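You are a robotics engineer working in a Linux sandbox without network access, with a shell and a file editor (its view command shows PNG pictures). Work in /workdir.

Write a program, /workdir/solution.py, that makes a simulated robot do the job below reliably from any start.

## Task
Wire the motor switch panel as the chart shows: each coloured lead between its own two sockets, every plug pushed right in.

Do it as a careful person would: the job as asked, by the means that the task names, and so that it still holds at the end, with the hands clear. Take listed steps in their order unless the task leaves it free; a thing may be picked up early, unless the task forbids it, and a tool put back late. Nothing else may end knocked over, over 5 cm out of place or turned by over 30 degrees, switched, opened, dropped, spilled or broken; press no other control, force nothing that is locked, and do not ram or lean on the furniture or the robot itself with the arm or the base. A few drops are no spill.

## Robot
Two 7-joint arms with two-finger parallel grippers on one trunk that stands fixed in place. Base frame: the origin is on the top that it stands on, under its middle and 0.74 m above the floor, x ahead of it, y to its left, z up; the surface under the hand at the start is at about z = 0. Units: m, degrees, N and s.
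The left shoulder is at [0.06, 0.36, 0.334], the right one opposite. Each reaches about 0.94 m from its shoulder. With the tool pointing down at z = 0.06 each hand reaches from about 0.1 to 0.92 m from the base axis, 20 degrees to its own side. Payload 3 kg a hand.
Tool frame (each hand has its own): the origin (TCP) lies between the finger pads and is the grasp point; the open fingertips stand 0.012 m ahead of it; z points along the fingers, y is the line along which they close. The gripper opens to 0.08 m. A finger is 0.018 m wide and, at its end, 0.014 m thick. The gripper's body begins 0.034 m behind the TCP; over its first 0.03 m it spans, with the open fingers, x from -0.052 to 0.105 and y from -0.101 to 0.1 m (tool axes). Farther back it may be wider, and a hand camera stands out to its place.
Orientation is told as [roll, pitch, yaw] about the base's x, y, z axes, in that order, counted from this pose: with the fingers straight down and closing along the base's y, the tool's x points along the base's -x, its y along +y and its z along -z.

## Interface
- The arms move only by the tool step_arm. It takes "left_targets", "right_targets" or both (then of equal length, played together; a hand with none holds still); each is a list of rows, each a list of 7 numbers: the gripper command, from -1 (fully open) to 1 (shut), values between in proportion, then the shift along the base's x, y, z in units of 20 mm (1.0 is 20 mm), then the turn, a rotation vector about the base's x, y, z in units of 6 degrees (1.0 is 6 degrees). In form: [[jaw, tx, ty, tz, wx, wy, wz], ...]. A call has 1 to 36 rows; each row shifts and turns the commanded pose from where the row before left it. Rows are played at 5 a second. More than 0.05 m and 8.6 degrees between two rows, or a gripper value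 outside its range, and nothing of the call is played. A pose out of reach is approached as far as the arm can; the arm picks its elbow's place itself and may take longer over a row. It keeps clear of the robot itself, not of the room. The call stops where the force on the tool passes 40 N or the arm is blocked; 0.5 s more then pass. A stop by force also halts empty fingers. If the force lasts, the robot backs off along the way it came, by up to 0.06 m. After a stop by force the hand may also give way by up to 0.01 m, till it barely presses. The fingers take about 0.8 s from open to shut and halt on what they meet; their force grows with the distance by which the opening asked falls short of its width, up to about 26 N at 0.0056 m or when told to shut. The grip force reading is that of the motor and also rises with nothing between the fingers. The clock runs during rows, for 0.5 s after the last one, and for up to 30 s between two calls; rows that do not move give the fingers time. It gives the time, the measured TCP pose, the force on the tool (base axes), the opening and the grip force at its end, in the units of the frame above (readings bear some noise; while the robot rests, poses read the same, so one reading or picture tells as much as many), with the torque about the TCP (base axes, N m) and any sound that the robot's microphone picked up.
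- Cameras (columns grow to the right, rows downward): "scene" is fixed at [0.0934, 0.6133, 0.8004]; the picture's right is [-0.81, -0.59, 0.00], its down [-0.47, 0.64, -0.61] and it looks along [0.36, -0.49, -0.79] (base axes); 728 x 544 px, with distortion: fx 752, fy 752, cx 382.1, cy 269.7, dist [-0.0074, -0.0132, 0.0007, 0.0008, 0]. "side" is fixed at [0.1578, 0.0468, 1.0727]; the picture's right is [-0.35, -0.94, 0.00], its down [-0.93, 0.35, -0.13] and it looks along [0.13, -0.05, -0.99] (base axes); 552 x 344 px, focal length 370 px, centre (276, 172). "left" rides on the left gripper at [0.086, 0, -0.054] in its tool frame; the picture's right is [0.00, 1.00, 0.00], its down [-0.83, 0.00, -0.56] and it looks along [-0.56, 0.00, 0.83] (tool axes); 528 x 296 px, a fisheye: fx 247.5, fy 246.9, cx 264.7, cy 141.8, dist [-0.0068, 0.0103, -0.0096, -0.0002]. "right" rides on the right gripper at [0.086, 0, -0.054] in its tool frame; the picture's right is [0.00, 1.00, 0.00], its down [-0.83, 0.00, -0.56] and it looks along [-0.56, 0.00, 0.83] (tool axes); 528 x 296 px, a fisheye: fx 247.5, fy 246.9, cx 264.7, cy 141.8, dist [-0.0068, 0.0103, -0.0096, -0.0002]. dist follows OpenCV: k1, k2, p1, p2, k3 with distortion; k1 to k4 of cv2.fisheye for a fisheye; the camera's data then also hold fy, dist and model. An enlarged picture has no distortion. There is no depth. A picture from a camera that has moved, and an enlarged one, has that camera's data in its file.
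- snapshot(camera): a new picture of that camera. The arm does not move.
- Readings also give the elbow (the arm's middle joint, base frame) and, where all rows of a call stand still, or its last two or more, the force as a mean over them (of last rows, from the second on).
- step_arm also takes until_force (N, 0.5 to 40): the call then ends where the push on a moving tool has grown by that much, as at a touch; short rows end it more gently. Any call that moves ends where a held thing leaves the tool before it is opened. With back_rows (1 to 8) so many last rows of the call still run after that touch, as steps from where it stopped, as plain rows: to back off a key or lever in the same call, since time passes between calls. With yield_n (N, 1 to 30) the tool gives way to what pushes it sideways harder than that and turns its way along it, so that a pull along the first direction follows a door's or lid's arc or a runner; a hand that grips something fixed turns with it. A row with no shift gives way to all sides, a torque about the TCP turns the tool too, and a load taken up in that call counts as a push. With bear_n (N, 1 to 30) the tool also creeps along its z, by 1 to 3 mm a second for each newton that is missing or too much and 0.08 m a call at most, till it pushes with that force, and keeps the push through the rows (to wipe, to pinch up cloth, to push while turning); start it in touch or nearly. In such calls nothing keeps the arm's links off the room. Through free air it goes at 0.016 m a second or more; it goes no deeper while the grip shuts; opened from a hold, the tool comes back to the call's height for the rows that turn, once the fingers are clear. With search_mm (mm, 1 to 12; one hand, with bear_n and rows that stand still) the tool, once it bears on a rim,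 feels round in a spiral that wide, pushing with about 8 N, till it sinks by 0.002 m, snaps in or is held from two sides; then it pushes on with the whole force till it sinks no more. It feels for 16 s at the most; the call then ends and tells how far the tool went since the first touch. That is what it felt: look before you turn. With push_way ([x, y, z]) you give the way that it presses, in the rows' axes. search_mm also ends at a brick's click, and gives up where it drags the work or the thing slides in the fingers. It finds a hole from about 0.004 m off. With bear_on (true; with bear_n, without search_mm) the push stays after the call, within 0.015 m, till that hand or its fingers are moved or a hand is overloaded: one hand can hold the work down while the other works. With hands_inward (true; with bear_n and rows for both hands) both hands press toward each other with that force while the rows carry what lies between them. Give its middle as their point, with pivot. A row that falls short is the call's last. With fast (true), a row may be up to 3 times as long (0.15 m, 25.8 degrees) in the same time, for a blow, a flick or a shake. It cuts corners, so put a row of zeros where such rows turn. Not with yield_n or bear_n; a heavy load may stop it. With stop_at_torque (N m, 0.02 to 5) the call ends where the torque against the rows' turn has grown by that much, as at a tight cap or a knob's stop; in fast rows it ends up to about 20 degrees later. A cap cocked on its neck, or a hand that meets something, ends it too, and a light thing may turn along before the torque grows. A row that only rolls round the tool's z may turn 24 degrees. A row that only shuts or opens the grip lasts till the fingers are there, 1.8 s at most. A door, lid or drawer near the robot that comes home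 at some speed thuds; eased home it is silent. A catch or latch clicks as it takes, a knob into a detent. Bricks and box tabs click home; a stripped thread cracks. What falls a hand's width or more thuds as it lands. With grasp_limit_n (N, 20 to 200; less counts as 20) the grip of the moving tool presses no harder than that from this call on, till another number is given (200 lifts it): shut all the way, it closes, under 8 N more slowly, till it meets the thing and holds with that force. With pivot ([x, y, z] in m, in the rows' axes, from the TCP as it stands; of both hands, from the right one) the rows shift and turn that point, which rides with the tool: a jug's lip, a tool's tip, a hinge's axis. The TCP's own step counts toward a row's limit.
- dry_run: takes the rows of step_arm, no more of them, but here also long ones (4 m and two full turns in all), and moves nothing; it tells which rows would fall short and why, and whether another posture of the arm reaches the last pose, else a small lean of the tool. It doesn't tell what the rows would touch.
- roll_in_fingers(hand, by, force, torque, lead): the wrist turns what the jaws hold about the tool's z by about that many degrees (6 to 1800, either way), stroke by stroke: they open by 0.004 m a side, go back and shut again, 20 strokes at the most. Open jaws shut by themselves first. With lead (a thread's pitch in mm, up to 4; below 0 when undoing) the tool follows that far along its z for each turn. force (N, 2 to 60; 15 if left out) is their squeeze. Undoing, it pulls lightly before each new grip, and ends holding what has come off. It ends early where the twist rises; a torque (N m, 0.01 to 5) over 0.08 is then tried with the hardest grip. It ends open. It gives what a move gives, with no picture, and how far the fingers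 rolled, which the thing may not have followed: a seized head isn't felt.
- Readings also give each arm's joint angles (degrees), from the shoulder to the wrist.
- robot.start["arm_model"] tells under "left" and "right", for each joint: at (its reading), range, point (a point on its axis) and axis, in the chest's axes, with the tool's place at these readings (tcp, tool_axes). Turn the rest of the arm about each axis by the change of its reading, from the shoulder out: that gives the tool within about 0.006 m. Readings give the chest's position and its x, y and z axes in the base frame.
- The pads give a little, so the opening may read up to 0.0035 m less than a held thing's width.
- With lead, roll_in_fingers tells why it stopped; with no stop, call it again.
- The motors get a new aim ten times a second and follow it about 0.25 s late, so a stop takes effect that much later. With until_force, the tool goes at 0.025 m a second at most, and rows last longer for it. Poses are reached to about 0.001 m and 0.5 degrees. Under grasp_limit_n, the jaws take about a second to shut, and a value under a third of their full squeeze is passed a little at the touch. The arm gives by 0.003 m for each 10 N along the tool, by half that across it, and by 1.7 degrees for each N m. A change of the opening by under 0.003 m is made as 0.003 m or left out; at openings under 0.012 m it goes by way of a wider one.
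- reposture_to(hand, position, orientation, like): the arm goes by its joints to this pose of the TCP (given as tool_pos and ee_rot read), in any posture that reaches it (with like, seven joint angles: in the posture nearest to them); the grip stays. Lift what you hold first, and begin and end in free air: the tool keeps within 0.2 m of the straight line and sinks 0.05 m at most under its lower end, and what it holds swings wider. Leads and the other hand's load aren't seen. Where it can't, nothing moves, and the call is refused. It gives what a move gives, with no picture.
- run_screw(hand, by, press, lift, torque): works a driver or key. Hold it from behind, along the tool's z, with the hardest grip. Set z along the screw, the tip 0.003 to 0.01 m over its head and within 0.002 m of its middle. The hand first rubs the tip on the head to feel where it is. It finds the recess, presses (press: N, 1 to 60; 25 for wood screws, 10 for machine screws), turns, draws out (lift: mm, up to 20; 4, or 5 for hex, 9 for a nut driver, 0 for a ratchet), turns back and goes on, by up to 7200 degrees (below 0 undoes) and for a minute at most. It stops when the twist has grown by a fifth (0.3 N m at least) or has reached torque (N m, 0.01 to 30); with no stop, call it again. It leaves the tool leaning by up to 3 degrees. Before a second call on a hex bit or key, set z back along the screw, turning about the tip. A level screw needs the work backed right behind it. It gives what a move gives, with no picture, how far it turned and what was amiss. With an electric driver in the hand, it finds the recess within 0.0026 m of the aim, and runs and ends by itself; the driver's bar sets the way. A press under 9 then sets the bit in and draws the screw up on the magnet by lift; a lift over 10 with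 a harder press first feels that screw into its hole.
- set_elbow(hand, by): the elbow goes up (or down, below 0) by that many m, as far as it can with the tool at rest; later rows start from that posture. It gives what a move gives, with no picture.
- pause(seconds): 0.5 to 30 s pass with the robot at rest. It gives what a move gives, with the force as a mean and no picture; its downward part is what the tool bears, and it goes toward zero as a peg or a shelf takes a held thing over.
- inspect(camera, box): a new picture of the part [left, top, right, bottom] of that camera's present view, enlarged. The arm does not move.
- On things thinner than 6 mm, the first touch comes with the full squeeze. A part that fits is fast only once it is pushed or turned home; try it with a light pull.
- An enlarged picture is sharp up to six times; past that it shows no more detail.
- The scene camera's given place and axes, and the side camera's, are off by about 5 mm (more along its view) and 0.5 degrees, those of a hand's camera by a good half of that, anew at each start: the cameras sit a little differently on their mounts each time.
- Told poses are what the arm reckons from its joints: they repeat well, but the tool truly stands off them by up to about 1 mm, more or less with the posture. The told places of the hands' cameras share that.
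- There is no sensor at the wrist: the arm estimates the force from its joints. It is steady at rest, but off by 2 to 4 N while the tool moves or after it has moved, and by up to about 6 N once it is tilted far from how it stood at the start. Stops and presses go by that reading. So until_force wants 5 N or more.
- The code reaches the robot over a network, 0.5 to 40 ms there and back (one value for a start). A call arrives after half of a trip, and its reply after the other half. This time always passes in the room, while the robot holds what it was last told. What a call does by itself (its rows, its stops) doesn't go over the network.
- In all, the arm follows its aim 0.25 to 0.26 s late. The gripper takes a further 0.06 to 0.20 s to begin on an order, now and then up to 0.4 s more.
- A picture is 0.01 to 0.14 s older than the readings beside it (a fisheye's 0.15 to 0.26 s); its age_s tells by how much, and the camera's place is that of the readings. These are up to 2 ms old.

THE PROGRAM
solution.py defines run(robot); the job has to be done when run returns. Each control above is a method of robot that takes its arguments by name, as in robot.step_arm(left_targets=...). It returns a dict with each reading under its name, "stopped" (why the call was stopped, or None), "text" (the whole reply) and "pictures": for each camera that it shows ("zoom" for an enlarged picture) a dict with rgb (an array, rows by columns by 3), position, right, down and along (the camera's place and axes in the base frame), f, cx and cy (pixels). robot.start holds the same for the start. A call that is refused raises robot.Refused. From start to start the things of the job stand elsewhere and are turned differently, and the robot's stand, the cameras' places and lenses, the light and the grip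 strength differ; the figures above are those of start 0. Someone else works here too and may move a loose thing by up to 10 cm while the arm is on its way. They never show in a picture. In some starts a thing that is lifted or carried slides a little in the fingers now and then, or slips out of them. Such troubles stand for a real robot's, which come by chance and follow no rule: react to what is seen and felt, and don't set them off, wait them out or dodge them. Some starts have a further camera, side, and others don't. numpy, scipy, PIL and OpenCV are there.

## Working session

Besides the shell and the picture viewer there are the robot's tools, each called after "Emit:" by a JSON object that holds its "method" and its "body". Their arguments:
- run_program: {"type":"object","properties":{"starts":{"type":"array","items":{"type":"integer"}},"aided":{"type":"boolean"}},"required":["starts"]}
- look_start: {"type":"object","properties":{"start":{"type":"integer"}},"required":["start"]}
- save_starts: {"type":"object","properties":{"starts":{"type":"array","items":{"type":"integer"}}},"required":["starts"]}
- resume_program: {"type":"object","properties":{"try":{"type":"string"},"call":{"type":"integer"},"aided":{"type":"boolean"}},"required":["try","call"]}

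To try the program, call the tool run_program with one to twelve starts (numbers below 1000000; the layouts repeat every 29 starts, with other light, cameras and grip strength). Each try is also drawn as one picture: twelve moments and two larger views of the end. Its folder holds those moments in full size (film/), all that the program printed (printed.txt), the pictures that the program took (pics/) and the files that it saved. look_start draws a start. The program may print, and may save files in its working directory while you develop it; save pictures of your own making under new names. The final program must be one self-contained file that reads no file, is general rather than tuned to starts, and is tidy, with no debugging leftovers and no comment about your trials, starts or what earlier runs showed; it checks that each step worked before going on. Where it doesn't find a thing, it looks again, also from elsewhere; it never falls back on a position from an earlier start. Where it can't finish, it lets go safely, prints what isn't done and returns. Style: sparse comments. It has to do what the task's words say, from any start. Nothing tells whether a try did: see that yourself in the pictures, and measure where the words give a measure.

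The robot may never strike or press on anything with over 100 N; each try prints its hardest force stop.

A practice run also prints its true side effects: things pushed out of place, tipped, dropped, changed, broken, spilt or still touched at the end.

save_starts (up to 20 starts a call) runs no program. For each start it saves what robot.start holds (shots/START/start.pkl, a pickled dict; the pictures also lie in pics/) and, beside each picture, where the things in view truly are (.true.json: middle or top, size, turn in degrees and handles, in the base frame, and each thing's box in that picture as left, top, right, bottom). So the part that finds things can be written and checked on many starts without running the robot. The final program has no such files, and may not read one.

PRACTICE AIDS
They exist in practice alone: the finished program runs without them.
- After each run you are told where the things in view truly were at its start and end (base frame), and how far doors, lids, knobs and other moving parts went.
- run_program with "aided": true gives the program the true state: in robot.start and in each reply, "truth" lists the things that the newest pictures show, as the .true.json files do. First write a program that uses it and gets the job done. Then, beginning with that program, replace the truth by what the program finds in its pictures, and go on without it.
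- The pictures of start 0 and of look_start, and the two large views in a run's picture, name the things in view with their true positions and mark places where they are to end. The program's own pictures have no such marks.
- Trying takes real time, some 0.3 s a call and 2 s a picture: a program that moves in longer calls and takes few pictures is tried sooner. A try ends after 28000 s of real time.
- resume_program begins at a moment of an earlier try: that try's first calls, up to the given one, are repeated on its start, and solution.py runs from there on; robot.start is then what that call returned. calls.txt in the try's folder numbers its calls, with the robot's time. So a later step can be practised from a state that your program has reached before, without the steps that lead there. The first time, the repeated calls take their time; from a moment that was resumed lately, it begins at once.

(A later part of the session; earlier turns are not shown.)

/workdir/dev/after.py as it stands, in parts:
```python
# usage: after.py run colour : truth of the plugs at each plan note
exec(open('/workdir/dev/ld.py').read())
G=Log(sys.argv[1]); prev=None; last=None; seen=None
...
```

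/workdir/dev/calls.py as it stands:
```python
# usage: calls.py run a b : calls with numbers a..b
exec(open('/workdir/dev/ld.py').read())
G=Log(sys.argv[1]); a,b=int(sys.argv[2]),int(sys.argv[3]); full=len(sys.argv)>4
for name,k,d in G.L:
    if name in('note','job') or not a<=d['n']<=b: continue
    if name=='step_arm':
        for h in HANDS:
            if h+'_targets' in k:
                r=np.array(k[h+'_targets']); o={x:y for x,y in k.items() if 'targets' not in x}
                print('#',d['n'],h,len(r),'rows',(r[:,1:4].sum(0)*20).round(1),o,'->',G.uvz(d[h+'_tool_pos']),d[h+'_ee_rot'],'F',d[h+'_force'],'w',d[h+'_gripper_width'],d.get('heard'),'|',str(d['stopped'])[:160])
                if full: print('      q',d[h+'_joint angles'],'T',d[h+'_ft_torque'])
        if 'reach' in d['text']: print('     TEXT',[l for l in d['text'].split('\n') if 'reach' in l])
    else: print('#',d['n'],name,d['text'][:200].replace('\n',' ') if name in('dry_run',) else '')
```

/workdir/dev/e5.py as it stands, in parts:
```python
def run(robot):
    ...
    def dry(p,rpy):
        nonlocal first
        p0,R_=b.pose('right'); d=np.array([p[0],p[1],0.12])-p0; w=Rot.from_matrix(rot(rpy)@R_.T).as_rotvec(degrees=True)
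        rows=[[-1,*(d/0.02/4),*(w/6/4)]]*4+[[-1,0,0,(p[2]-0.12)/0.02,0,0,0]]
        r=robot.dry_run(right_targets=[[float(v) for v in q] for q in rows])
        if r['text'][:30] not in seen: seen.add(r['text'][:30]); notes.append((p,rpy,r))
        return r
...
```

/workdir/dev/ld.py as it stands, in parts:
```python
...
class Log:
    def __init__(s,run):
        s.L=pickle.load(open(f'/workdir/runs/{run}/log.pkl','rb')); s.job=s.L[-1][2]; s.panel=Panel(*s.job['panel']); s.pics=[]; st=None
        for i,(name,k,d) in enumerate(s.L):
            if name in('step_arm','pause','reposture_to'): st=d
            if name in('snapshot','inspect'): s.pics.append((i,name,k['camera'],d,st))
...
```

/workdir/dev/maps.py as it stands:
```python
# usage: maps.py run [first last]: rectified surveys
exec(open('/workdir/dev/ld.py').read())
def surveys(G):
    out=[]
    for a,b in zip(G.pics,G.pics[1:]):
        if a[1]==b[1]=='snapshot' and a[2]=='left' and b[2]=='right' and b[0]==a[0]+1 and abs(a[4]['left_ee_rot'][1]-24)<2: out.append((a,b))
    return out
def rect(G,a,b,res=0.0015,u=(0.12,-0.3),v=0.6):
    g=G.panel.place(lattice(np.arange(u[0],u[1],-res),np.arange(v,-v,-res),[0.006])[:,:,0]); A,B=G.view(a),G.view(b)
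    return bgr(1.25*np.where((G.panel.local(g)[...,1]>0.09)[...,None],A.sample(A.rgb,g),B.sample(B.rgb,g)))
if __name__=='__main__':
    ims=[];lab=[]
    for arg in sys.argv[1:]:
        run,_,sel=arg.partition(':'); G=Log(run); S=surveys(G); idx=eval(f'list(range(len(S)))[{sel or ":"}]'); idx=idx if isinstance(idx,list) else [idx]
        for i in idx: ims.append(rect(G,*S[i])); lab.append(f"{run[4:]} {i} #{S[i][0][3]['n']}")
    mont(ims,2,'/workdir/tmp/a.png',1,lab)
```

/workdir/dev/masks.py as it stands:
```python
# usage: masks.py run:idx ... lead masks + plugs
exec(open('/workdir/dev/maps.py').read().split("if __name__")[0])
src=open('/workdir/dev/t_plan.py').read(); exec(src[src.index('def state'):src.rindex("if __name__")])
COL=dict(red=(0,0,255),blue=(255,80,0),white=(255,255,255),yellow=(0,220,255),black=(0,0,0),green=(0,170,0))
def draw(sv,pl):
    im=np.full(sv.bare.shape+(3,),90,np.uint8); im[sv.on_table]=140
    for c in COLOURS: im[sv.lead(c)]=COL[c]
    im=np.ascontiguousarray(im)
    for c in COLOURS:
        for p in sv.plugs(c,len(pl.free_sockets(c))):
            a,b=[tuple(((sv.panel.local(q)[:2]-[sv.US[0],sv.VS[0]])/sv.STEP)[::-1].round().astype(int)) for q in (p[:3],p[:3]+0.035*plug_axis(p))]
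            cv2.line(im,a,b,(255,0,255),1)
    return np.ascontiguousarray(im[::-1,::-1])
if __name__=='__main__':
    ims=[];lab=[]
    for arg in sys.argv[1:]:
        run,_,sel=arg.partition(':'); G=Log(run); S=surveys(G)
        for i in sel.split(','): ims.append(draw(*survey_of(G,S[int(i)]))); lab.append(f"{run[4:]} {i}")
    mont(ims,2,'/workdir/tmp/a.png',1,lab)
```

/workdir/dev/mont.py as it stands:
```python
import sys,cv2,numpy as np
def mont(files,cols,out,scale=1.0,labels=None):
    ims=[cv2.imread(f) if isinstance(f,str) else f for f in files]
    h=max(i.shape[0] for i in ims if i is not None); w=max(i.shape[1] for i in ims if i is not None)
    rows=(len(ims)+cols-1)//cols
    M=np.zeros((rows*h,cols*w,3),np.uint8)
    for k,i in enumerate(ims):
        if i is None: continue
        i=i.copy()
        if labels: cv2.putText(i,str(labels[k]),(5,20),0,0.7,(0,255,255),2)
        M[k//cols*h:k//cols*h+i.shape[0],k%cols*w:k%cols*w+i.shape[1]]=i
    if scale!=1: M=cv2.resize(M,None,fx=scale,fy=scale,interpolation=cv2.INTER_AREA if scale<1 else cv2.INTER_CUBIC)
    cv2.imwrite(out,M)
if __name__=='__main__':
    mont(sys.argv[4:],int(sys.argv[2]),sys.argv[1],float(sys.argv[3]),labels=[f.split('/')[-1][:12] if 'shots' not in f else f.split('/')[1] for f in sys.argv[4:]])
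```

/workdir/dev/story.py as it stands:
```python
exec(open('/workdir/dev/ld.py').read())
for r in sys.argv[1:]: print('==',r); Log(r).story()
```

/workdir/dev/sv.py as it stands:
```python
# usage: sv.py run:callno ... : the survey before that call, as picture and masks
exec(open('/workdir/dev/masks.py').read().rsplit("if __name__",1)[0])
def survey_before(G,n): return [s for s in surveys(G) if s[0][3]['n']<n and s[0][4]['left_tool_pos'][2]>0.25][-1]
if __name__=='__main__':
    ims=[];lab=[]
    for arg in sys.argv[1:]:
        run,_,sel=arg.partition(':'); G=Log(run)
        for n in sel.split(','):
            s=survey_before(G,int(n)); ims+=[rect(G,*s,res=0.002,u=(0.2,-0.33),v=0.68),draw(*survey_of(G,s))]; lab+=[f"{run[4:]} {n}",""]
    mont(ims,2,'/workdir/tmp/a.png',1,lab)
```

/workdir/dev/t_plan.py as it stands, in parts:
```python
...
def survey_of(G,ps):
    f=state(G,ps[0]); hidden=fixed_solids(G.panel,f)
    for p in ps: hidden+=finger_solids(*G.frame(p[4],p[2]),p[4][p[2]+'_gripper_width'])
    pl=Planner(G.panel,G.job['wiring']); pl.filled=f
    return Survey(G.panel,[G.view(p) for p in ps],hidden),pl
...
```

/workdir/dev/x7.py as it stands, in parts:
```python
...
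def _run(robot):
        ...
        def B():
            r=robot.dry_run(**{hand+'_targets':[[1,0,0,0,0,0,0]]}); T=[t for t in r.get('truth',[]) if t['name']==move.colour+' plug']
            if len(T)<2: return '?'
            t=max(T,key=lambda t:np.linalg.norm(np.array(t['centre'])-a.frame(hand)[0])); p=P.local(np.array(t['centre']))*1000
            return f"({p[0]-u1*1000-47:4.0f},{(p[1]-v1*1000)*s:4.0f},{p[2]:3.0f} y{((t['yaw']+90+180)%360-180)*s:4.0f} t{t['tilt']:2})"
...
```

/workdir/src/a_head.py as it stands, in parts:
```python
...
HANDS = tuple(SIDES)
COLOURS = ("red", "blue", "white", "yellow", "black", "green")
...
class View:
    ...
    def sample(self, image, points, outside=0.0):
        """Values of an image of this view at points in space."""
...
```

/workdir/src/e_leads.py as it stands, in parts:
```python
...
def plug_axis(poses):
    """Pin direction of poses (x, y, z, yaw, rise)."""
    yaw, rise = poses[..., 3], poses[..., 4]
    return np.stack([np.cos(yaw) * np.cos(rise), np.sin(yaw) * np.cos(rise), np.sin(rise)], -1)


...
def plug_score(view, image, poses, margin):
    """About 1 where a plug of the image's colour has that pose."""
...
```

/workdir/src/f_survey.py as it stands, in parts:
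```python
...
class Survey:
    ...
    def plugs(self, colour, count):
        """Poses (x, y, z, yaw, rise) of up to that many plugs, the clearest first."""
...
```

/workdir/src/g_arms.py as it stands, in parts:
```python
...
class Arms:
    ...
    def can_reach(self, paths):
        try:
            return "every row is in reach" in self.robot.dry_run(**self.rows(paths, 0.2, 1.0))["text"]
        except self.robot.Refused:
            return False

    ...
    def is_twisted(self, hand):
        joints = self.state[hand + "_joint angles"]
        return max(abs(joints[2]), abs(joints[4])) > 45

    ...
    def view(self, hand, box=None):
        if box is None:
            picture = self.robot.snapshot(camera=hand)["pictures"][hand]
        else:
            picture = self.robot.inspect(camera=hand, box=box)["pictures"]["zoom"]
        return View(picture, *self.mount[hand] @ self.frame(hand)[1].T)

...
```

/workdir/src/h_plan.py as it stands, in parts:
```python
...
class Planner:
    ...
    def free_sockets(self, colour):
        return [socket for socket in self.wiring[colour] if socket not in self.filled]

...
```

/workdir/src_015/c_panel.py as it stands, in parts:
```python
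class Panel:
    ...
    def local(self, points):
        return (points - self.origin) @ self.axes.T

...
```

View /workdir/tmp/a.png

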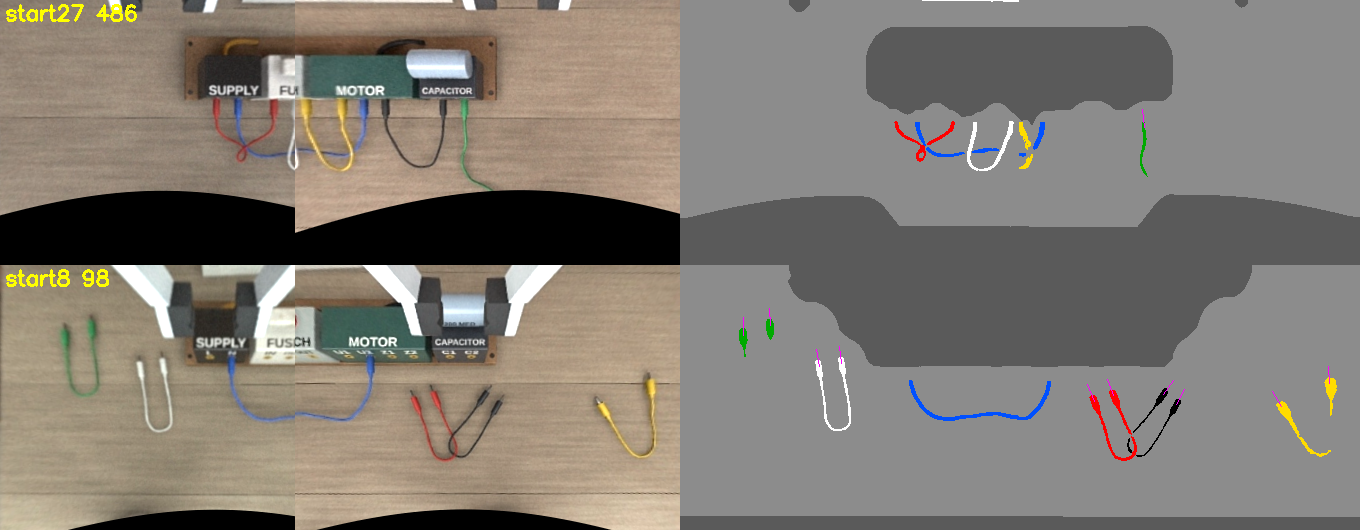

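```bash
cd /workdir; cat > dev/t_scores.py <<'E'
exec(open('/workdir/dev/masks.py').read().rsplit("if __name__",1)[0])
T=[];Fa=[];miss=[]
for run in sys.argv[1:]:
    G=Log(run)
    for k,s in enumerate(surveys(G)):
        if s[0][4]['left_tool_pos'][2]<0.25: continue
        sv,pl=survey_of(G,s); truth={(t['name'],tuple(t['centre'])):t for p in s for t in p[3].get('truth',[])}.values()
        for c in COLOURS:
            n=len(pl.free_sockets(c))
            if not n or c=='white': continue
            tp=[np.array(t['centre']) for t in truth if t['name']==c+' plug' and t['centre'][2]<0.03]
            found=sv.plugs(c,n+1)
            for i,p in enumerate(found):
                cell=tuple(((sv.panel.local(p[:3])[:2]-[sv.US[0],sv.VS[0]])/sv.STEP).round().astype(int).clip(0,np.array(sv.source.shape)-1)); view=sv.views[sv.source[cell]]
                sc=plug_score(view,sv.maps[sv.source[cell]][c],p[None],max(0.0013,1.5*np.linalg.norm(p[:3]-view.origin)/view.focal[0]))[0]
                ok=any(np.linalg.norm(t[:2]-p[:2])<0.012 for t in tp)
                (T if ok else Fa).append((round(float(sc),2),run[4:],s[0][3]['n'],c,i<n,G.uvz(p)[:2].round().tolist(),round(np.degrees(p[3]))))
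            for t in tp:
                if not any(np.linalg.norm(t[:2]-p[:2])<0.012 for p in found[:n]): miss.append((run[4:],s[0][3]['n'],c,G.uvz(t).round().tolist()))
print(len(T),np.percentile([t[0] for t in T],[0,1,5,25,50]));print(sorted(T)[:8])
print(len(Fa)); [print(f) for f in sorted(Fa,reverse=True)[:25]]
print('missed',len(miss)); [print(m) for m in miss[:30]]
E
time python3 dev/t_scores.py 017_start4 017_start8 017_start19 017_start26 017_start27
```

```text
605 [0.6  0.63 0.67 0.72 0.76]
[(0.6, 'start26', 69, 'green', True, [-135.0, 153.0], -30), (0.6, 'start26', 247, 'green', True, [-139.0, 137.0], -15), (0.6, 'start26', 247, 'green', True, [-135.0, 152.0], -31), (0.6, 'start8', 99, 'yellow', False, [-61.0, 28.0], 30), (0.61, 'start26', 69, 'green', True, [-140.0, 137.0], -14), (0.63, 'start19', 114, 'yellow', False, [-52.0, 37.0], 23), (0.63, 'start8', 41, 'green', True, [60.0, 550.0], 5), (0.64, 'start19', 181, 'green', True, [-67.0, -627.0], -20)]
39
(0.67, 'start4', 76, 'blue', False, [-44.0, -64.0], 13)
(0.66, 'start19', 75, 'blue', False, [-45.0, -64.0], 12)
(0.64, 'start8', 196, 'red', False, [-45.0, 259.0], 11)
(0.64, 'start8', 60, 'blue', False, [-44.0, -62.0], 13)
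(0.64, 'start27', 185, 'red', False, [-55.0, 248.0], 4)
(0.64, 'start19', 114, 'yellow', True, [-43.0, -21.0], 22)
(0.63, 'start4', 274, 'green', False, [-42.0, -262.0], -4)
(0.63, 'start4', 234, 'red', False, [-44.0, 264.0], -4)
(0.63, 'start27', 62, 'blue', False, [-46.0, -63.0], 12)
(0.62, 'start8', 295, 'green', False, [-43.0, -262.0], 2)
(0.62, 'start26', 420, 'yellow', False, [-45.0, -19.0], 24)
(0.62, 'start19', 322, 'green', False, [-44.0, -262.0], -11)
(0.62, 'start19', 282, 'red', False, [-43.0, 259.0], 34)
(0.61, 'start8', 118, 'yellow', False, [-42.0, -20.0], 24)
(0.61, 'start8', 99, 'yellow', True, [-43.0, -21.0], 23)
(0.61, 'start27', 722, 'green', False, [-47.0, -263.0], -4)
(0.61, 'start27', 616, 'green', False, [-46.0, -263.0], -3)
(0.61, 'start27', 440, 'green', False, [-46.0, -263.0], -4)
(0.61, 'start27', 313, 'green', False, [-46.0, -262.0], -2)
(0.61, 'start27', 180, 'red', False, [-45.0, 262.0], 10)
(0.6, 'start27', 785, 'green', False, [-46.0, -271.0], -8)
(0.6, 'start27', 352, 'green', False, [-47.0, -262.0], -3)
(0.6, 'start26', 381, 'blue', False, [-119.0, -73.0], -173)
(0.59, 'start27', 504, 'green', False, [-47.0, -272.0], -10)
(0.59, 'start27', 200, 'red', False, [-45.0, 270.0], 12)
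missed 6
('start8', 99, 'yellow', [-57.0, 30.0, 6.0])
('start19', 114, 'yellow', [-48.0, 38.0, 6.0])
('start27', 483, 'green', [-222.0, -365.0, 7.0])
('start27', 553, 'green', [-222.0, -365.0, 7.0])
('start27', 659, 'green', [-222.0, -365.0, 7.0])
('start27', 765, 'green', [-222.0, -365.0, 7.0])
real	1m46.883s
user	1m43.803s
sys	0m4.208s
```

```bash
cd /workdir; cat > dev/t_scores.py <<'E'
exec(open('/workdir/dev/masks.py').read().rsplit("if __name__",1)[0])
T=[];Fa=[];miss=[]
def girth(view,image,p,r):
    axis=plug_axis(p); ray=p[:3]-view.origin; side=np.cross(axis,ray); side/=np.linalg.norm(side)
    pts=p[:3]+np.array([-.013,-.008,-.003,.002,.006])[:,None,None]*axis+np.array([-r,r])[None,:,None]*side
    return round(float(view.sample(image,pts).min(1).mean()),2)
for run in sys.argv[1:]:
    G=Log(run)
    for k,s in enumerate(surveys(G)):
        if s[0][4]['left_tool_pos'][2]<0.25: continue
        sv,pl=survey_of(G,s); truth={(t['name'],tuple(t['centre'])):t for p in s for t in p[3].get('truth',[])}.values()
        for c in COLOURS:
            n=len(pl.free_sockets(c))
            if not n: continue
            tp=[np.array(t['centre']) for t in truth if t['name']==c+' plug' and t['centre'][2]<0.03]
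            found=sv.plugs(c,n+1)
            for i,p in enumerate(found):
                cell=tuple(((sv.panel.local(p[:3])[:2]-[sv.US[0],sv.VS[0]])/sv.STEP).round().astype(int).clip(0,np.array(sv.source.shape)-1)); view=sv.views[sv.source[cell]]; im=sv.maps[sv.source[cell]][c]
                sc=plug_score(view,im,p[None],max(0.0013,1.5*np.linalg.norm(p[:3]-view.origin)/view.focal[0]))[0]
                ok=any(np.linalg.norm(t[:2]-p[:2])<0.012 for t in tp) if c!='white' else i<n
                (T if ok else Fa).append((girth(view,im,p,.004),girth(view,im,p,.0048),round(float(sc),2),run[4:],s[0][3]['n'],c,i<n,G.uvz(p)[:2].round().tolist(),round(np.degrees(p[3]))))
for j in range(3): print(len(T),np.percentile([t[j] for t in T],[0,1,5,25,50]),len(Fa),np.percentile([t[j] for t in Fa],[50,90,100]))
[print(t) for t in sorted(T)[:8]]; print()
[print(f) for f in sorted(Fa,reverse=True)[:8]]
E
time python3 dev/t_scores.py 017_start4 017_start8 017_start19 017_start26 017_start27
```

```text
708 [0.   0.74 0.8  0.87 0.93] 66 [0.34 0.73 0.94]
708 [0.   0.55 0.65 0.76 0.82] 66 [0.22 0.59 0.85]
708 [0.46 0.63 0.67 0.72 0.78] 66 [0.61 0.73 0.8 ]
(0.0, 0.0, 0.46, 'start26', 69, 'white', True, [192.0, 189.0], 86)
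(0.47, 0.26, 0.69, 'start26', 247, 'white', True, [182.0, -267.0], 129)
(0.61, 0.42, 0.71, 'start26', 69, 'white', True, [181.0, -265.0], 130)
(0.67, 0.53, 0.7, 'start8', 233, 'black', True, [-5.0, 604.0], -7)
(0.73, 0.47, 0.97, 'start26', 204, 'white', True, [1.0, 431.0], -9)
(0.73, 0.64, 0.63, 'start8', 41, 'green', True, [60.0, 550.0], 5)
(0.73, 0.64, 0.68, 'start8', 99, 'green', True, [60.0, 551.0], 5)
(0.74, 0.63, 0.66, 'start8', 217, 'green', True, [60.0, 550.0], 5)

(0.94, 0.85, 0.74, 'start27', 81, 'white', False, [200.0, -217.0], -87)
(0.94, 0.85, 0.7, 'start26', 247, 'white', False, [188.0, 141.0], 77)
(0.92, 0.8, 0.71, 'start26', 69, 'white', False, [193.0, 139.0], 156)
(0.84, 0.68, 0.74, 'start27', 141, 'white', False, [199.0, -217.0], -84)
(0.81, 0.62, 0.73, 'start27', 43, 'white', False, [199.0, -215.0], -89)
(0.77, 0.6, 0.74, 'start27', 62, 'white', False, [197.0, -214.0], -89)
(0.75, 0.57, 0.74, 'start27', 121, 'white', False, [199.0, -214.0], -88)
(0.72, 0.5, 0.74, 'start27', 10, 'white', False, [198.0, -215.0], -88)
real	2m11.994s
user	2m3.067s
sys	0m5.279s
```

```bash
cd /workdir; python3 dev/sv.py 017_start26:67,164,179,564
```

```text
(no output)
```

View /workdir/tmp/a.png

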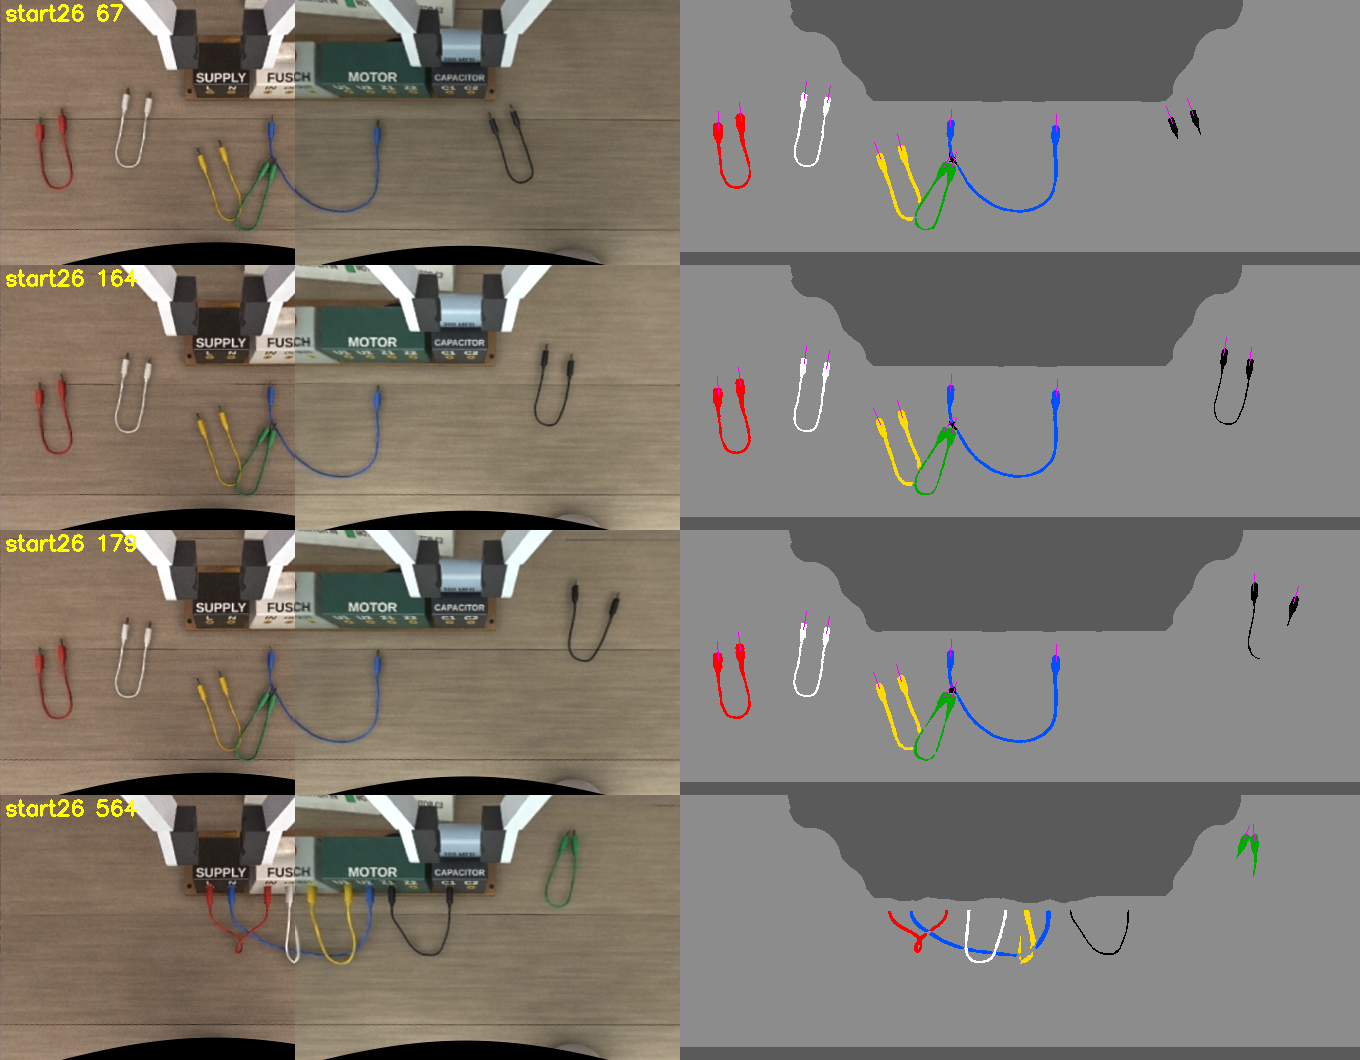

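```bash
cd /workdir; python3 - <<'E'
exec(open('/workdir/dev/ld.py').read())
import re,collections
for run,a,b in (('017_start26',26,150),('017_start26',204,335),('017_start27',180,206),('017_start27',352,423)):
    G=Log(run); seen=collections.Counter(); print('==',run,a,b,G.job['panel'])
    for name,k,d in G.L:
        if name in('note','job') or not a<=d['n']<=b: continue
        if name=='step_arm':
            st=d
            if 'reach' in d['text']: print('  STEP',d['n'],[l for l in d['text'].split('\n') if 'reach' in l],[(h,d[h+'_tool_pos'],d[h+'_joint angles']) for h in HANDS])
        if name=='dry_run' and 'every row' not in d['text']:
            t=d['text'].replace('\n',' '); key=re.sub(r'[-\d.]+','',t)[:150]; seen[key]+=1
            if seen[key]<=1:
                h='left' if np.abs(k['left_targets']).sum()>np.abs(k['right_targets']).sum() else 'right'
                P=np.array(st[h+'_tool_pos'])+np.cumsum(np.array(k[h+'_targets'])[:,1:4],0)*.02
                rows=[int(x) for x in re.findall(r'row (\d+):',t)]
                print(d['n'],h,[(r,P[r-1].round(3).tolist()) for r in rows[:2]],t[:330])
    print(list(seen.values()))
E
```

```text
== 017_start26 26 150 (np.float64(0.42956844718181686), np.float64(0.10860010418447141), np.float64(0.0005257852371672603))Traceback (most recent call last):
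  File "<stdin>", line 14, in <module>
NameError: name 'st' is not defined. Did you mean: 't'?
```

```bash
cd /workdir; cat > dev/dry.py <<'E'
# usage: dry.py run:a:b ... kinds of dry_run refusals
exec(open('/workdir/dev/ld.py').read())
import re,collections
for arg in sys.argv[1:]:
    run,a,b=arg.split(':'); a,b=int(a),int(b)
    G=Log(run); seen=collections.Counter(); print('==',run,a,b,np.round(G.job['panel'],3))
    for name,k,d in G.L:
        if name in('note','job'): continue
        if name in('step_arm','reposture_to'): st=d
        if not a<=d['n']<=b: continue
        if name=='step_arm' and 'reach' in d['text']: print('  STEP',d['n'],[l for l in d['text'].split('\n') if 'reach' in l],[(h,d[h+'_tool_pos'],d[h+'_joint angles']) for h in HANDS if h+'_targets' in k])
        if name=='dry_run' and 'every row' not in d['text']:
            t=d['text'].replace('\n',' '); key=re.sub(r'[-\d.]+','',t)[:110]; seen[key]+=1
            if seen[key]<=1:
                h=max((h for h in HANDS if h+'_targets' in k),key=lambda h:np.abs(k[h+'_targets'])[:,1:].sum())
                P=np.array(st[h+'_tool_pos'])+np.cumsum(np.array(k[h+'_targets'])[:,1:4],0)*.02
                rows=[int(x) for x in re.findall(r'row (\d+):',t)]
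                print(d['n'],h,[(r,P[r-1].round(3).tolist()) for r in rows[:2]],t[:250])
    print(list(seen.values()))
E
python3 dev/dry.py 017_start26:26:150 017_start26:204:335 017_start27:180:206 017_start27:352:423
```

```text
== 017_start26 26 150 [0.43 0.11 0.  ]
28 right [(4, [0.221, 0.263, 0.013])] right hand would fall short: row 4, 5, 6 (row 4: the arm would meet the robot's body; short by 0.091 m and 0.0 degrees; another posture of the arm reaches the last pose)
30 right [(3, [0.182, 0.276, 0.104])] right hand would fall short: row 3, 4, 5, 6, 7, 8, 9, 10 (row 3: the arm would meet the other arm; short by 0.041 m and 3.0 degrees; another posture of the arm reaches the last pose)
34 right [(4, [0.22, 0.263, 0.014])] right hand would fall short: row 4, 5, 6, 7 (row 4: the arm would meet the robot's body; short by 0.09 m and 8.0 degrees; another posture of the arm reaches the last pose)
40 right [(3, [0.21, 0.267, 0.104])] right hand would fall short: row 3, 4, 5, 6, 7, 8 (row 3: the arm would meet the other arm; short by 0.009 m and 1.0 degrees; another posture of the arm reaches the last pose)
41 right [(3, [0.18, 0.277, 0.104])] right hand would fall short: row 3, 4, 5, 6, 7, 8, 9 (row 3: the arm would meet the other arm; short by 0.04 m and 3.0 degrees; another posture of the arm reaches the last pose)
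46 right [(4, [0.249, 0.255, 0.013])] right hand would fall short: row 4, 5 (row 4: the arm would meet the robot's body; short by 0.075 m and 0.0 degrees; another posture of the arm reaches the last pose)
71 right [(3, [0.235, 0.26, 0.105])] right hand would fall short: row 3, 4, 5 (row 3: the arm would meet the other arm; short by 0.011 m and 1.0 degrees; another posture of the arm reaches the last pose)
74 right [(3, [0.234, 0.26, 0.105])] right hand would fall short: row 3, 4, 5, 6, 7 (row 3: the arm would meet the other arm; short by 0.011 m and 1.0 degrees; another posture of the arm reaches the last pose)
86 right [(4, [0.246, 0.256, 0.014])] right hand would fall short: row 4 (row 4: the arm would meet the robot's body; short by 0.071 m and 9.0 degrees; another posture of the arm reaches the last pose)
  STEP 99 ['right hand out of reach, approached as far as the arm can: row 14 (row 14: the arm would meet the other arm; short by 0.039 m and 0.0 degrees)'] [('left', [0.3205, 0.6391, 0.3354], [-31.5, -30.5, -14.2, 147.4, -8.3, 62.6, -39.9]), ('right', [0.2543, 0.2831, 0.1846], [41.7, 36.6, 37.2, 97.0, -26.0, 55.2, 118.5])]
129 right [(4, [0.22, 0.264, 0.014])] right hand would fall short: row 4, 5, 6, 7, 8 (row 4: the arm would meet the robot's body; short by 0.09 m and 14.0 degrees; another posture of the arm reaches the last pose)
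[12, 9, 12, 36, 9, 12, 6, 3, 5, 3]
== 017_start26 204 335 [0.43 0.11 0.  ]
206 right [(4, [0.224, 0.262, 0.013])] right hand would fall short: row 4, 5, 6 (row 4: the arm would meet the robot's body; short by 0.091 m and 0.0 degrees; another posture of the arm reaches the last pose)
207 right [(3, [0.195, 0.272, 0.105])] right hand would fall short: row 3, 4, 5, 6, 7, 8, 9, 10, 11 (row 3: the arm would meet the other arm; short by 0.02 m and 1.0 degrees; another posture of the arm reaches the last pose)
212 right [(4, [0.223, 0.263, 0.014])] right hand would fall short: row 4, 5, 6, 7 (row 4: the arm would meet the robot's body; short by 0.09 m and 8.0 degrees; another posture of the arm reaches the last pose)
213 right [(3, [0.194, 0.272, 0.105])] right hand would fall short: row 3, 4, 5, 6, 7, 8, 9 (row 3: the arm would meet the other arm; short by 0.02 m and 1.0 degrees; another posture of the arm reaches the last pose)
218 right [(3, [0.201, 0.317, 0.105])] right hand would fall short: row 3, 4, 5, 6, 7, 8 (row 3: the arm would meet the other arm; short by 0.06 m and 4.0 degrees; another posture of the arm reaches the last pose)
223 right [(4, [0.222, 0.263, 0.015])] right hand would fall short: row 4, 5, 6, 7, 8 (row 4: the arm would meet the robot's body; short by 0.09 m and 14.0 degrees; another posture of the arm reaches the last pose)
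232 right [(4, [0.226, 0.262, 0.015])] right hand would fall short: row 4, 5 (row 4: the arm would meet the robot's body; short by 0.09 m and 12.0 degrees; another posture of the arm reaches the last pose)
233 right [(3, [0.196, 0.271, 0.105])] right hand would fall short: row 3, 4, 5, 7, 8, 9, 10, 11, 12, 13 (row 3: the arm would meet the other arm; short by 0.015 m and 1.0 degrees; another posture of the arm reaches the last pose)
239 right [(4, [0.252, 0.254, 0.013])] right hand would fall short: row 4 (row 4: the arm would meet the robot's body; short by 0.072 m and 0.0 degrees; another posture of the arm reaches the last pose)
260 right [(4, [0.241, 0.292, 0.105])] right hand would fall short: row 4, 5 (row 4: the arm would meet the other arm; short by 0.018 m and 1.0 degrees; another posture of the arm reaches the last pose)
297 right [(3, [0.2, 0.27, 0.105])] right hand would fall short: row 3, 4, 5, 6 (row 3: the arm would meet the other arm; short by 0.016 m and 1.0 degrees; another posture of the arm reaches the last pose)
[9, 3, 6, 25, 44, 11, 3, 3, 6, 3, 3]
== 017_start27 180 206 [0.38 0.06 0.  ]
  STEP 183 ['right hand out of reach, approached as far as the arm can: row 14 (row 14: the arm would meet the other arm; short by 0.021 m and 1.0 degrees)'] [('left', [0.3203, 0.6381, 0.335], [-17.9, -33.2, -26.5, 147.2, -16.0, 64.0, -33.4]), ('right', [0.3173, 0.3648, 0.188], [49.6, 53.7, 37.4, 68.1, -45.5, 67.6, 91.4])]
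  STEP 188 ['right hand out of reach, approached as far as the arm can: row 16 (row 16: the arm would meet the other arm; short by 0.021 m and 1.0 degrees)'] [('left', [0.3203, 0.6398, 0.3349], [-18.2, -33.0, -26.5, 147.1, -15.8, 63.8, -34.1]), ('right', [0.3188, 0.3671, 0.1885], [50.2, 54.6, 37.7, 66.4, -46.8, 69.1, 91.6])]
[]
== 017_start27 352 423 [0.38 0.06 0.  ]
354 left [(4, [0.216, -0.309, 0.105])] left hand would fall short: row 4, 5, 6, 7, 8, 9, 10 (row 4: the arm would meet the robot's body; short by 0.052 m and 7.0 degrees; another posture of the arm reaches the last pose)
356 left [(3, [0.268, -0.062, 0.183])] left hand would fall short: row 3, 4, 5, 6, 7, 8, 9, 10, 11, 12, 13, 14, 15, 16, 17 (row 3: joint 7 at its end (1 is at the shoulder); short by 0.111 m and 46.0 degrees; another posture of the arm reaches the last pose)
360 left [(4, [0.216, -0.312, 0.105])] left hand would fall short: row 4, 5, 6, 7, 8, 9, 10, 11, 12, 13 (row 4: the arm would meet the robot's body; short by 0.052 m and 7.0 degrees; another posture of the arm reaches the last pose)
400 left [(4, [0.216, -0.312, 0.105])] left hand would fall short: row 4, 5, 6, 7, 8, 9 (row 4: the arm would meet the robot's body; short by 0.061 m and 7.0 degrees; another posture of the arm reaches the last pose)
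403 left [(4, [0.216, -0.311, 0.105])] left hand would fall short: row 4, 5, 6, 7, 8, 9, 10, 11, 12, 13 (row 4: the arm would meet the other arm; short by 0.049 m and 6.0 degrees; another posture of the arm reaches the last pose)
[8, 16, 35, 4, 3]
```

```bash
cd /workdir; python3 - <<'E'
exec(open('/workdir/dev/ld.py').read())
for run in ('017_start4','017_start8','017_start19','017_start26','017_start27'):
    G=Log(run); rows=[];cur=[]
    for name,k,d in G.L:
        if name=='note' and k=='seat':
            cur.append(d)
            if len(cur)==12: rows.append(cur); cur=[]
    for r in (rows[:1]+rows[-1:] if len(rows)>1 else rows):
        r=sorted(r,key=lambda d:d['socket'])
        print(run[4:],'score',' '.join(f"{d['score']:5.2f}" for d in r)); print('        depth',' '.join(f"{(d['depth'] or 0)*1000:5.1f}" for d in r))
E
cat dev/zooms.py; python3 dev/story.py 017_start19 017_start4 017_start8 | grep -v "^#" | cut -c1-170
```

```text
start4 score  0.77  0.72  0.88  0.65  0.71  0.80  0.80  0.76  0.93  0.78  0.80  0.81
        depth  17.0  16.7  16.6  16.2  15.6  16.0  17.2  17.1  17.2  16.9  16.8  16.4
start8 score  0.75  0.69  0.83  0.63  0.69  0.76  0.80  0.77  0.92  0.75  0.79  0.82
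        depth  17.4  17.4  17.0  16.5  16.1  16.3  16.8  16.8  17.1  16.9  17.2  16.8
start19 score  0.02  0.75  0.01 -0.09 -0.02  0.80  0.81  0.76  0.02 -0.03 -0.02  0.01
        depth   0.0  16.7   0.0   0.0   0.0  17.0  16.7  16.7   0.0   0.0   0.0   0.0
start19 score  0.79  0.73  0.87  0.69  0.75  0.79  0.80  0.76  0.92  0.78  0.79  0.82
        depth  16.8  16.9  17.1  16.7  16.7  16.9  16.9  16.8  16.9  16.9  16.7  16.7
start26 score  0.03 -0.01  0.01 -0.05 -0.01  0.02  0.02  0.13  0.01 -0.03 -0.00  0.01
        depth   0.0   0.0   0.0   0.0   0.0   0.0   0.0   0.0   0.0   0.0   0.0   0.0
start26 score  0.80  0.75  0.89  0.70  0.68  0.82  0.78  0.74  0.92  0.75  0.82  0.80
        depth  16.4  16.4  16.4  16.3  16.3  16.5  16.7  16.7  16.6  16.5  16.4  16.3
start27 score  0.77  0.73  0.01  0.63  0.71  0.77  0.79  0.76  0.01 -0.02 -0.01  0.01
        depth  17.2  17.1   0.0  16.4  16.1  16.5  16.8  16.6   0.0   0.0   0.0   0.0
start27 score  0.77  0.73  0.85  0.67  0.72  0.79  0.79  0.75  0.92 -0.03  0.77  0.80
        depth  17.2  17.0  16.8  16.4  15.9  16.3  16.8  16.5  16.3   0.0  15.9  15.8
# usage: zooms.py run:n ... (n = call number of the inspect, or all)
exec(open('/workdir/dev/ld.py').read())
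def fits(run):
    G=Log(run); out=[]
    for i,(name,k,d) in enumerate(G.L):
        if name=='note' and k=='fit':
            p=[p for p in G.pics if p[0]<i and p[1]=='inspect'][-1]; out.append((G,p,d))
    return out
def draw(G,p,plug,ring=None):
    V=G.view(p); im=bgr(V.rgb*1.3); pts,_=plug_outline(V,plug[None])
    for q in V.project(pts[0]): cv2.circle(im,tuple(q.round().astype(int)),2,(255,0,255),-1)
    for q in V.project(plug[:3]+np.array([[TIP],[0.018]])*plug_axis(plug)): cv2.circle(im,tuple(q.round().astype(int)),2,(0,255,255),-1)
    if ring is not None:
        t=np.linspace(0,6.28,16)[:,None]
        for q in V.project(ring+RING*(np.cos(t)*G.panel.left+np.sin(t)*UP)): cv2.circle(im,tuple(q.round().astype(int)),1,(0,255,0),-1)
    return im
if __name__=='__main__':
    ims=[];lab=[]
    for arg in sys.argv[1:]:
        run,_,sel=arg.partition(':')
        for G,p,d in fits(run):
            if not sel or str(p[3]['n']) in sel.split(','): ims.append(draw(G,p,d['plug'],d['ring'])); lab.append(f"{run[4:]} #{p[3]['n']}")
    mont(ims,3,'/workdir/tmp/a.png',1,lab)
== 017_start19
     #105 fit d=[ 1.3  0.5 -0.2] rise -2.5 q 0.85 ring [1.1 0.4] 0.43 err [ 1.33  0.08 -1.1 ] tilt 87 yaw -1
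     #144 fit d=[-0.7  0.2  0.1] rise -2.6 q 0.56 ring [1.  0.2] 0.46 
     # 148 STOP/heard stopped in row 5 (left hand): it sank and bears again, or is held from two sides; the comm None
       search 8.6  F [-1.9, -0.4, 0.5] w 0.01
       push 11.6 False F [2.2, 1.1, 0.4] w 0.01
       push 12.6 False F [-0.7, 1.6, 1.8] w 0.01
       push 13.0 False F [-1.2, 2.5, 2.1] w 0.01
     #154 fit d=[-0.7  0.2  0. ] rise 0.2 q 0.54 ring [0.9 0.3] 0.44 
       search 4.9  F [-6.5, 0.7, -1.9] w 0.0103
     # 161 trouble {'text': 'the white plug did not go home'}
     # 172 STOP/heard stopped in row 18 (right hand): the force on the tool passed its limit at 40 N (the readin None
     # 172 trouble {'text': 'a motion was stopped: stopped in row 18 (right hand): the force on the tool passed its limit at 40 N (the readings are from after the stop); 
== 017_start4
     #125 fit d=[ 4.3  0.9 -0.4] rise -6.8 q 0.77 ring [0.9 0.1] 0.53 err [ 3.75  0.9  -1.47] tilt 82 yaw 4
     # 149 STOP/heard stopped in row 5 (right hand): it sank and bears again, or is held from two sides; the com None
       search 10.0  F [-2.0, 1.9, -0.8] w 0.0101
     #165 fit d=[ 4.7  0.6 -0.3] rise -2.8 q 0.61 ring [1.2 0.2] 0.49 
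     #244 fit d=[ 4.   0.6 -0.1] rise -2.8 q 0.81 ring [1.3 0.3] 0.49 err [-0.83  1.35 -0.34] tilt 87 yaw 0
     #285 fit d=[5.  0.4 0.1] rise -2.9 q 0.72 ring [0.9 0.6] 0.58 err [0.85 0.56 0.48] tilt 87 yaw -1
== 017_start8
     #90 fit d=[-0.   0.7 -0.3] rise -3.3 q 0.88 ring [ 0.4 -0.2] 0.42 err [ 0.54  0.93 -0.95] tilt 86 yaw 0
     # 106 STOP/heard None pop
     #128 fit d=[ 1.2  0.6 -0.5] rise -2.6 q 0.79 ring [ 0.4 -0.5] 0.53 err [ 0.35  1.17 -0.53] tilt 88 yaw 1
     # 211 STOP/heard stopped in row 5 (right hand): it sank and bears again, or is held from two sides; the com None
       search 11.4  F [0.1, 0.5, -0.6] w 0.0098
     # 268 STOP/heard stopped in row 5 (left hand): it sank and bears again, or is held from two sides; the comm None
       search 9.8  F [-2.4, 0.3, 0.8] w 0.0101
     # 303 STOP/heard None pop
     # 309 STOP/heard stopped in row 5 (left hand): it sank and bears again, or is held from two sides; the comm None
       search 11.0  F [-1.0, 0.4, 1.1] w 0.0104
     # 352 STOP/heard None pop
     # 359 STOP/heard stopped in row 5 (left hand): it sank and bears again, or is held from two sides; the comm None
       search 9.7  F [-1.7, -0.1, 0.4] w 0.0098
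```

```bash
cd /workdir; python3 dev/calls.py 017_start19 137 186 | cut -c1-230; python3 dev/zooms.py 017_start19:144,154,193 017_start4:145 017_start8:207,264
```

```text
# 137 snapshot 
# 138 dry_run every row is in reach
# 139 left 2 rows [  9.1  -5.4 -43.8] {} -> [  9.6 403.7  60.8] [-0.1, 0.1, -32.9] F [-1.8, 0.8, -0.8] w 0.02 None | None
# 140 left 11 rows [ -2.5  -1.5 -47.6] {'until_force': 10} -> [  6.1 402.7  12.5] [-0.2, 0.1, -32.9] F [0.2, 1.6, 0.8] w 0.02 None | stopped in row 11 (left hand): the force on the tool changed by as much as was asked; the command
# 141 left 1 rows [0. 0. 0.] {} -> [  6.1 402.7  12.4] [-0.2, 0.1, -32.9] F [0.1, 1.7, 0.8] w 0.0107 None | None
# 142 left 32 rows [  -1.4 -325.7  322.5] {} -> [  5.6  77.1 335. ] [0.3, -0.1, -0.1] F [-0.6, 1.4, -1.5] w 0.01 None | None
# 143 left 19 rows [ -50.   -20.  -285.8] {} -> [-44.5  57.2  49.5] [0.3, -0.1, 0.0] F [-0.8, 2.0, -0.5] w 0.01 None | None
# 144 inspect 
# 145 left 2 rows [5.3 0.8 6.9] {} -> [-38.8  57.6  55.6] [0.0, -2.3, -0.1] F [0.7, 0.7, 0.8] w 0.01 None | None
# 146 left 1 rows [0.  0.2 0.7] {} -> [-39.   57.8  56.4] [0.0, -2.3, -0.1] F [0.5, 0.4, -0.1] w 0.01 None | None
# 147 left 5 rows [15. -0.  0.] {'until_force': 13} -> [-33.2  58.6  55.7] [0.0, -2.3, 0.0] F [-1.1, 1.6, 0.5] w 0.01 None | stopped in row 4 (left hand): the force on the tool changed by as much as was asked; the commanded pose n
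# 148 left 5 rows [0. 0. 0.] {'bear_n': 14, 'search_mm': 5, 'push_way': [0.9999996087543062, -0.0008845853461379683, 0.0]} -> [-27.   57.8  50.6] [0.1, -2.0, -0.6] F [-1.9, -0.4, 0.5] w 0.01 None | stopped in row 5 (left hand): it
# 149 left 6 rows [17.4 -0.   0. ] {'until_force': 36} -> [-24.   57.8  50.7] [0.3, -1.2, -0.6] F [2.2, 1.1, 0.4] w 0.01 None | stopped in row 6 (left hand): the force on the tool passed its limit at 41 N (the readings are from af
# 150 left 6 rows [18.3 -0.   0. ] {'until_force': 36} -> [-22.9  57.7  50.7] [0.3, -0.7, -0.6] F [-0.7, 1.6, 1.8] w 0.01 None | stopped in row 5 (left hand): the force on the tool changed by as much as was asked; the commanded po
# 151 left 7 rows [21.5 -0.   0. ] {'until_force': 36} -> [-22.5  57.7  51. ] [-0.1, -0.4, -0.7] F [-1.2, 2.5, 2.1] w 0.01 None | stopped in row 5 (left hand): the force on the tool changed by as much as was asked; the commanded p
# 152 left 6 rows [-21.   0.   0.] {} -> [-43.6  57.9  50.6] [-0.1, -0.4, -0.8] F [1.2, 1.4, 0.5] w 0.01 None | None
# 153 left 3 rows [-1.5 -0.7 -1.8] {} -> [-44.7  57.3  48.7] [0.1, 0.1, -0.3] F [0.0, 2.7, 0.5] w 0.01 None | None
# 154 inspect 
# 155 left 2 rows [5.6 0.7 7.4] {} -> [-39.4  57.7  56. ] [0.1, 0.1, -0.3] F [-1.6, 2.2, 0.3] w 0.01 None | None
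# 156 left 1 rows [0.  0.2 0.5] {} -> [-39.6  57.9  56.8] [0.1, 0.1, -0.3] F [-0.3, 0.6, 0.3] w 0.01 None | None
# 157 left 5 rows [15. -0.  0.] {'until_force': 13} -> [-31.2  58.2  56.3] [0.1, 0.1, -0.3] F [-1.5, 1.0, -0.2] w 0.01 None | stopped in row 5 (left hand): the force on the tool changed by as much as was asked; the commanded pose 
# 158 left 5 rows [0. 0. 0.] {'bear_n': 14, 'search_mm': 5, 'push_way': [0.9999996087543062, -0.0008845853461379683, 0.0]} -> [-30.5  67.3  57. ] [-0.3, 0.5, -0.4] F [-6.5, 0.7, -1.9] w 0.0103 None | None
# 159 left 4 rows [-12.2   0.    0. ] {} -> [-39.6  67.5  58.2] [-0.3, 0.4, -0.4] F [0.8, 1.5, -0.8] w 0.0103 None | None
# 160 left 3 rows [-1.6 -1.2 -7.1] {} -> [-41.6  66.4  51. ] [-0.4, 0.2, -0.1] F [-0.3, 0.1, 1.6] w 0.0103 None | None
# 161 left 3 rows [-3.4 -9.4 -1.8] {} -> [-45.3  56.6  49.3] [0.0, 0.0, 0.0] F [-0.1, 1.1, 2.1] w 0.0103 None | None
# 162 dry_run every row is in reach
# 163 left 7 rows [-65.    0.1   0.8] {} -> [-110.    56.7   50. ] [0.0, 0.0, 0.0] F [-0.5, 1.8, 0.2] w 0.0103 None | None
# 164 left 7 rows [  0.   0. -32.] {'until_force': 6} -> [-110.    56.6   18.2] [0.0, 0.0, 0.0] F [-0.7, 1.8, 1.2] w 0.0103 None | None
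# 165 left 1 rows [0. 0. 0.] {} -> [-110.    56.5   18. ] [0.0, 0.0, 0.0] F [-0.9, 1.6, 0.2] w 0.0203 None | None
# 166 left 2 rows [ 0.  0. 35.] {} -> [-110.2   56.7   53.3] [0.0, 0.0, 0.1] F [-1.4, 1.1, -0.4] w 0.0203 None | None
# 167 left 13 rows [110.3 302.9 247. ] {} -> [ -0.4 359.8 299.9] [0.0, 24.2, -0.1] F [0.3, 1.6, -0.7] w 0.0203 None | None
# 167 right 13 rows [108.7 238.4 -35. ] {} -> [  -1.3 -358.8  299.3] [-0.2, 23.8, -0.2] F [1.0, 0.5, 1.5] w 0.0205 None | None
# 168 snapshot 
# 169 snapshot 
# 170 reposture_to 
# 171 dry_run every row is in reach
# 172 left 20 rows [-109.3  321.6   35. ] {} -> [-110.6  681.7  335.1] [0.0, -0.1, -0.1] F [-0.2, 1.7, 0.3] w 0.0203 None | stopped in row 18 (right hand): the force on the tool passed its limit at 40 N (the readings are from afte
# 172 right 20 rows [ 178.8   41.2 -195.2] {} -> [ 180.4 -318.2  169.1] [0.4, -0.1, -92.2] F [0.5, -0.9, 1.1] w 0.0205 None | stopped in row 18 (right hand): the force on the tool passed its limit at 40 N (the readings are from af
# 173 left 18 rows [ 140.1 -511.8 -135.1] {} -> [ 30.4 169.7 200.3] [-0.1, 24.0, 0.1] F [-0.3, 0.9, 0.2] w 0.0203 None | None
# 173 right 18 rows [-150.3  148.3   30.9] {} -> [  29.4 -169.8  200.4] [-0.1, 24.0, 0.0] F [0.7, -1.0, 2.1] w 0.0205 None | None
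# 174 snapshot 
# 175 snapshot 
# 176 inspect 
# 177 inspect 
# 178 inspect 
# 179 inspect 
# 180 left 7 rows [-120.     0.1  140. ] {} -> [-90.  169.3 340.3] [-0.1, 24.0, 0.1] F [-0.8, 0.7, -0.6] w 0.0203 None | None
# 180 right 7 rows [-120.     0.1  140. ] {} -> [ -90.8 -170.2  339.6] [0.2, 24.2, 0.0] F [1.1, -0.2, 0.8] w 0.0205 None | None
# 181 snapshot 
# 182 snapshot 
# 183 reposture_to 
# 184 dry_run every row is in reach
# 185 left 14 rows [-19.6 511.5  -4.6] {} -> [-109.8  680.9  335.1] [-0.1, 0.1, 0.4] F [0.0, 1.0, 0.1] w 0.0203 None | None
# 185 right 14 rows [ -30.6  229.5 -235. ] {} -> [-121.6   59.3  105.4] [0.2, 0.0, -21.0] F [-0.6, -0.7, 1.8] w 0.0205 None | None
# 186 snapshot 
```

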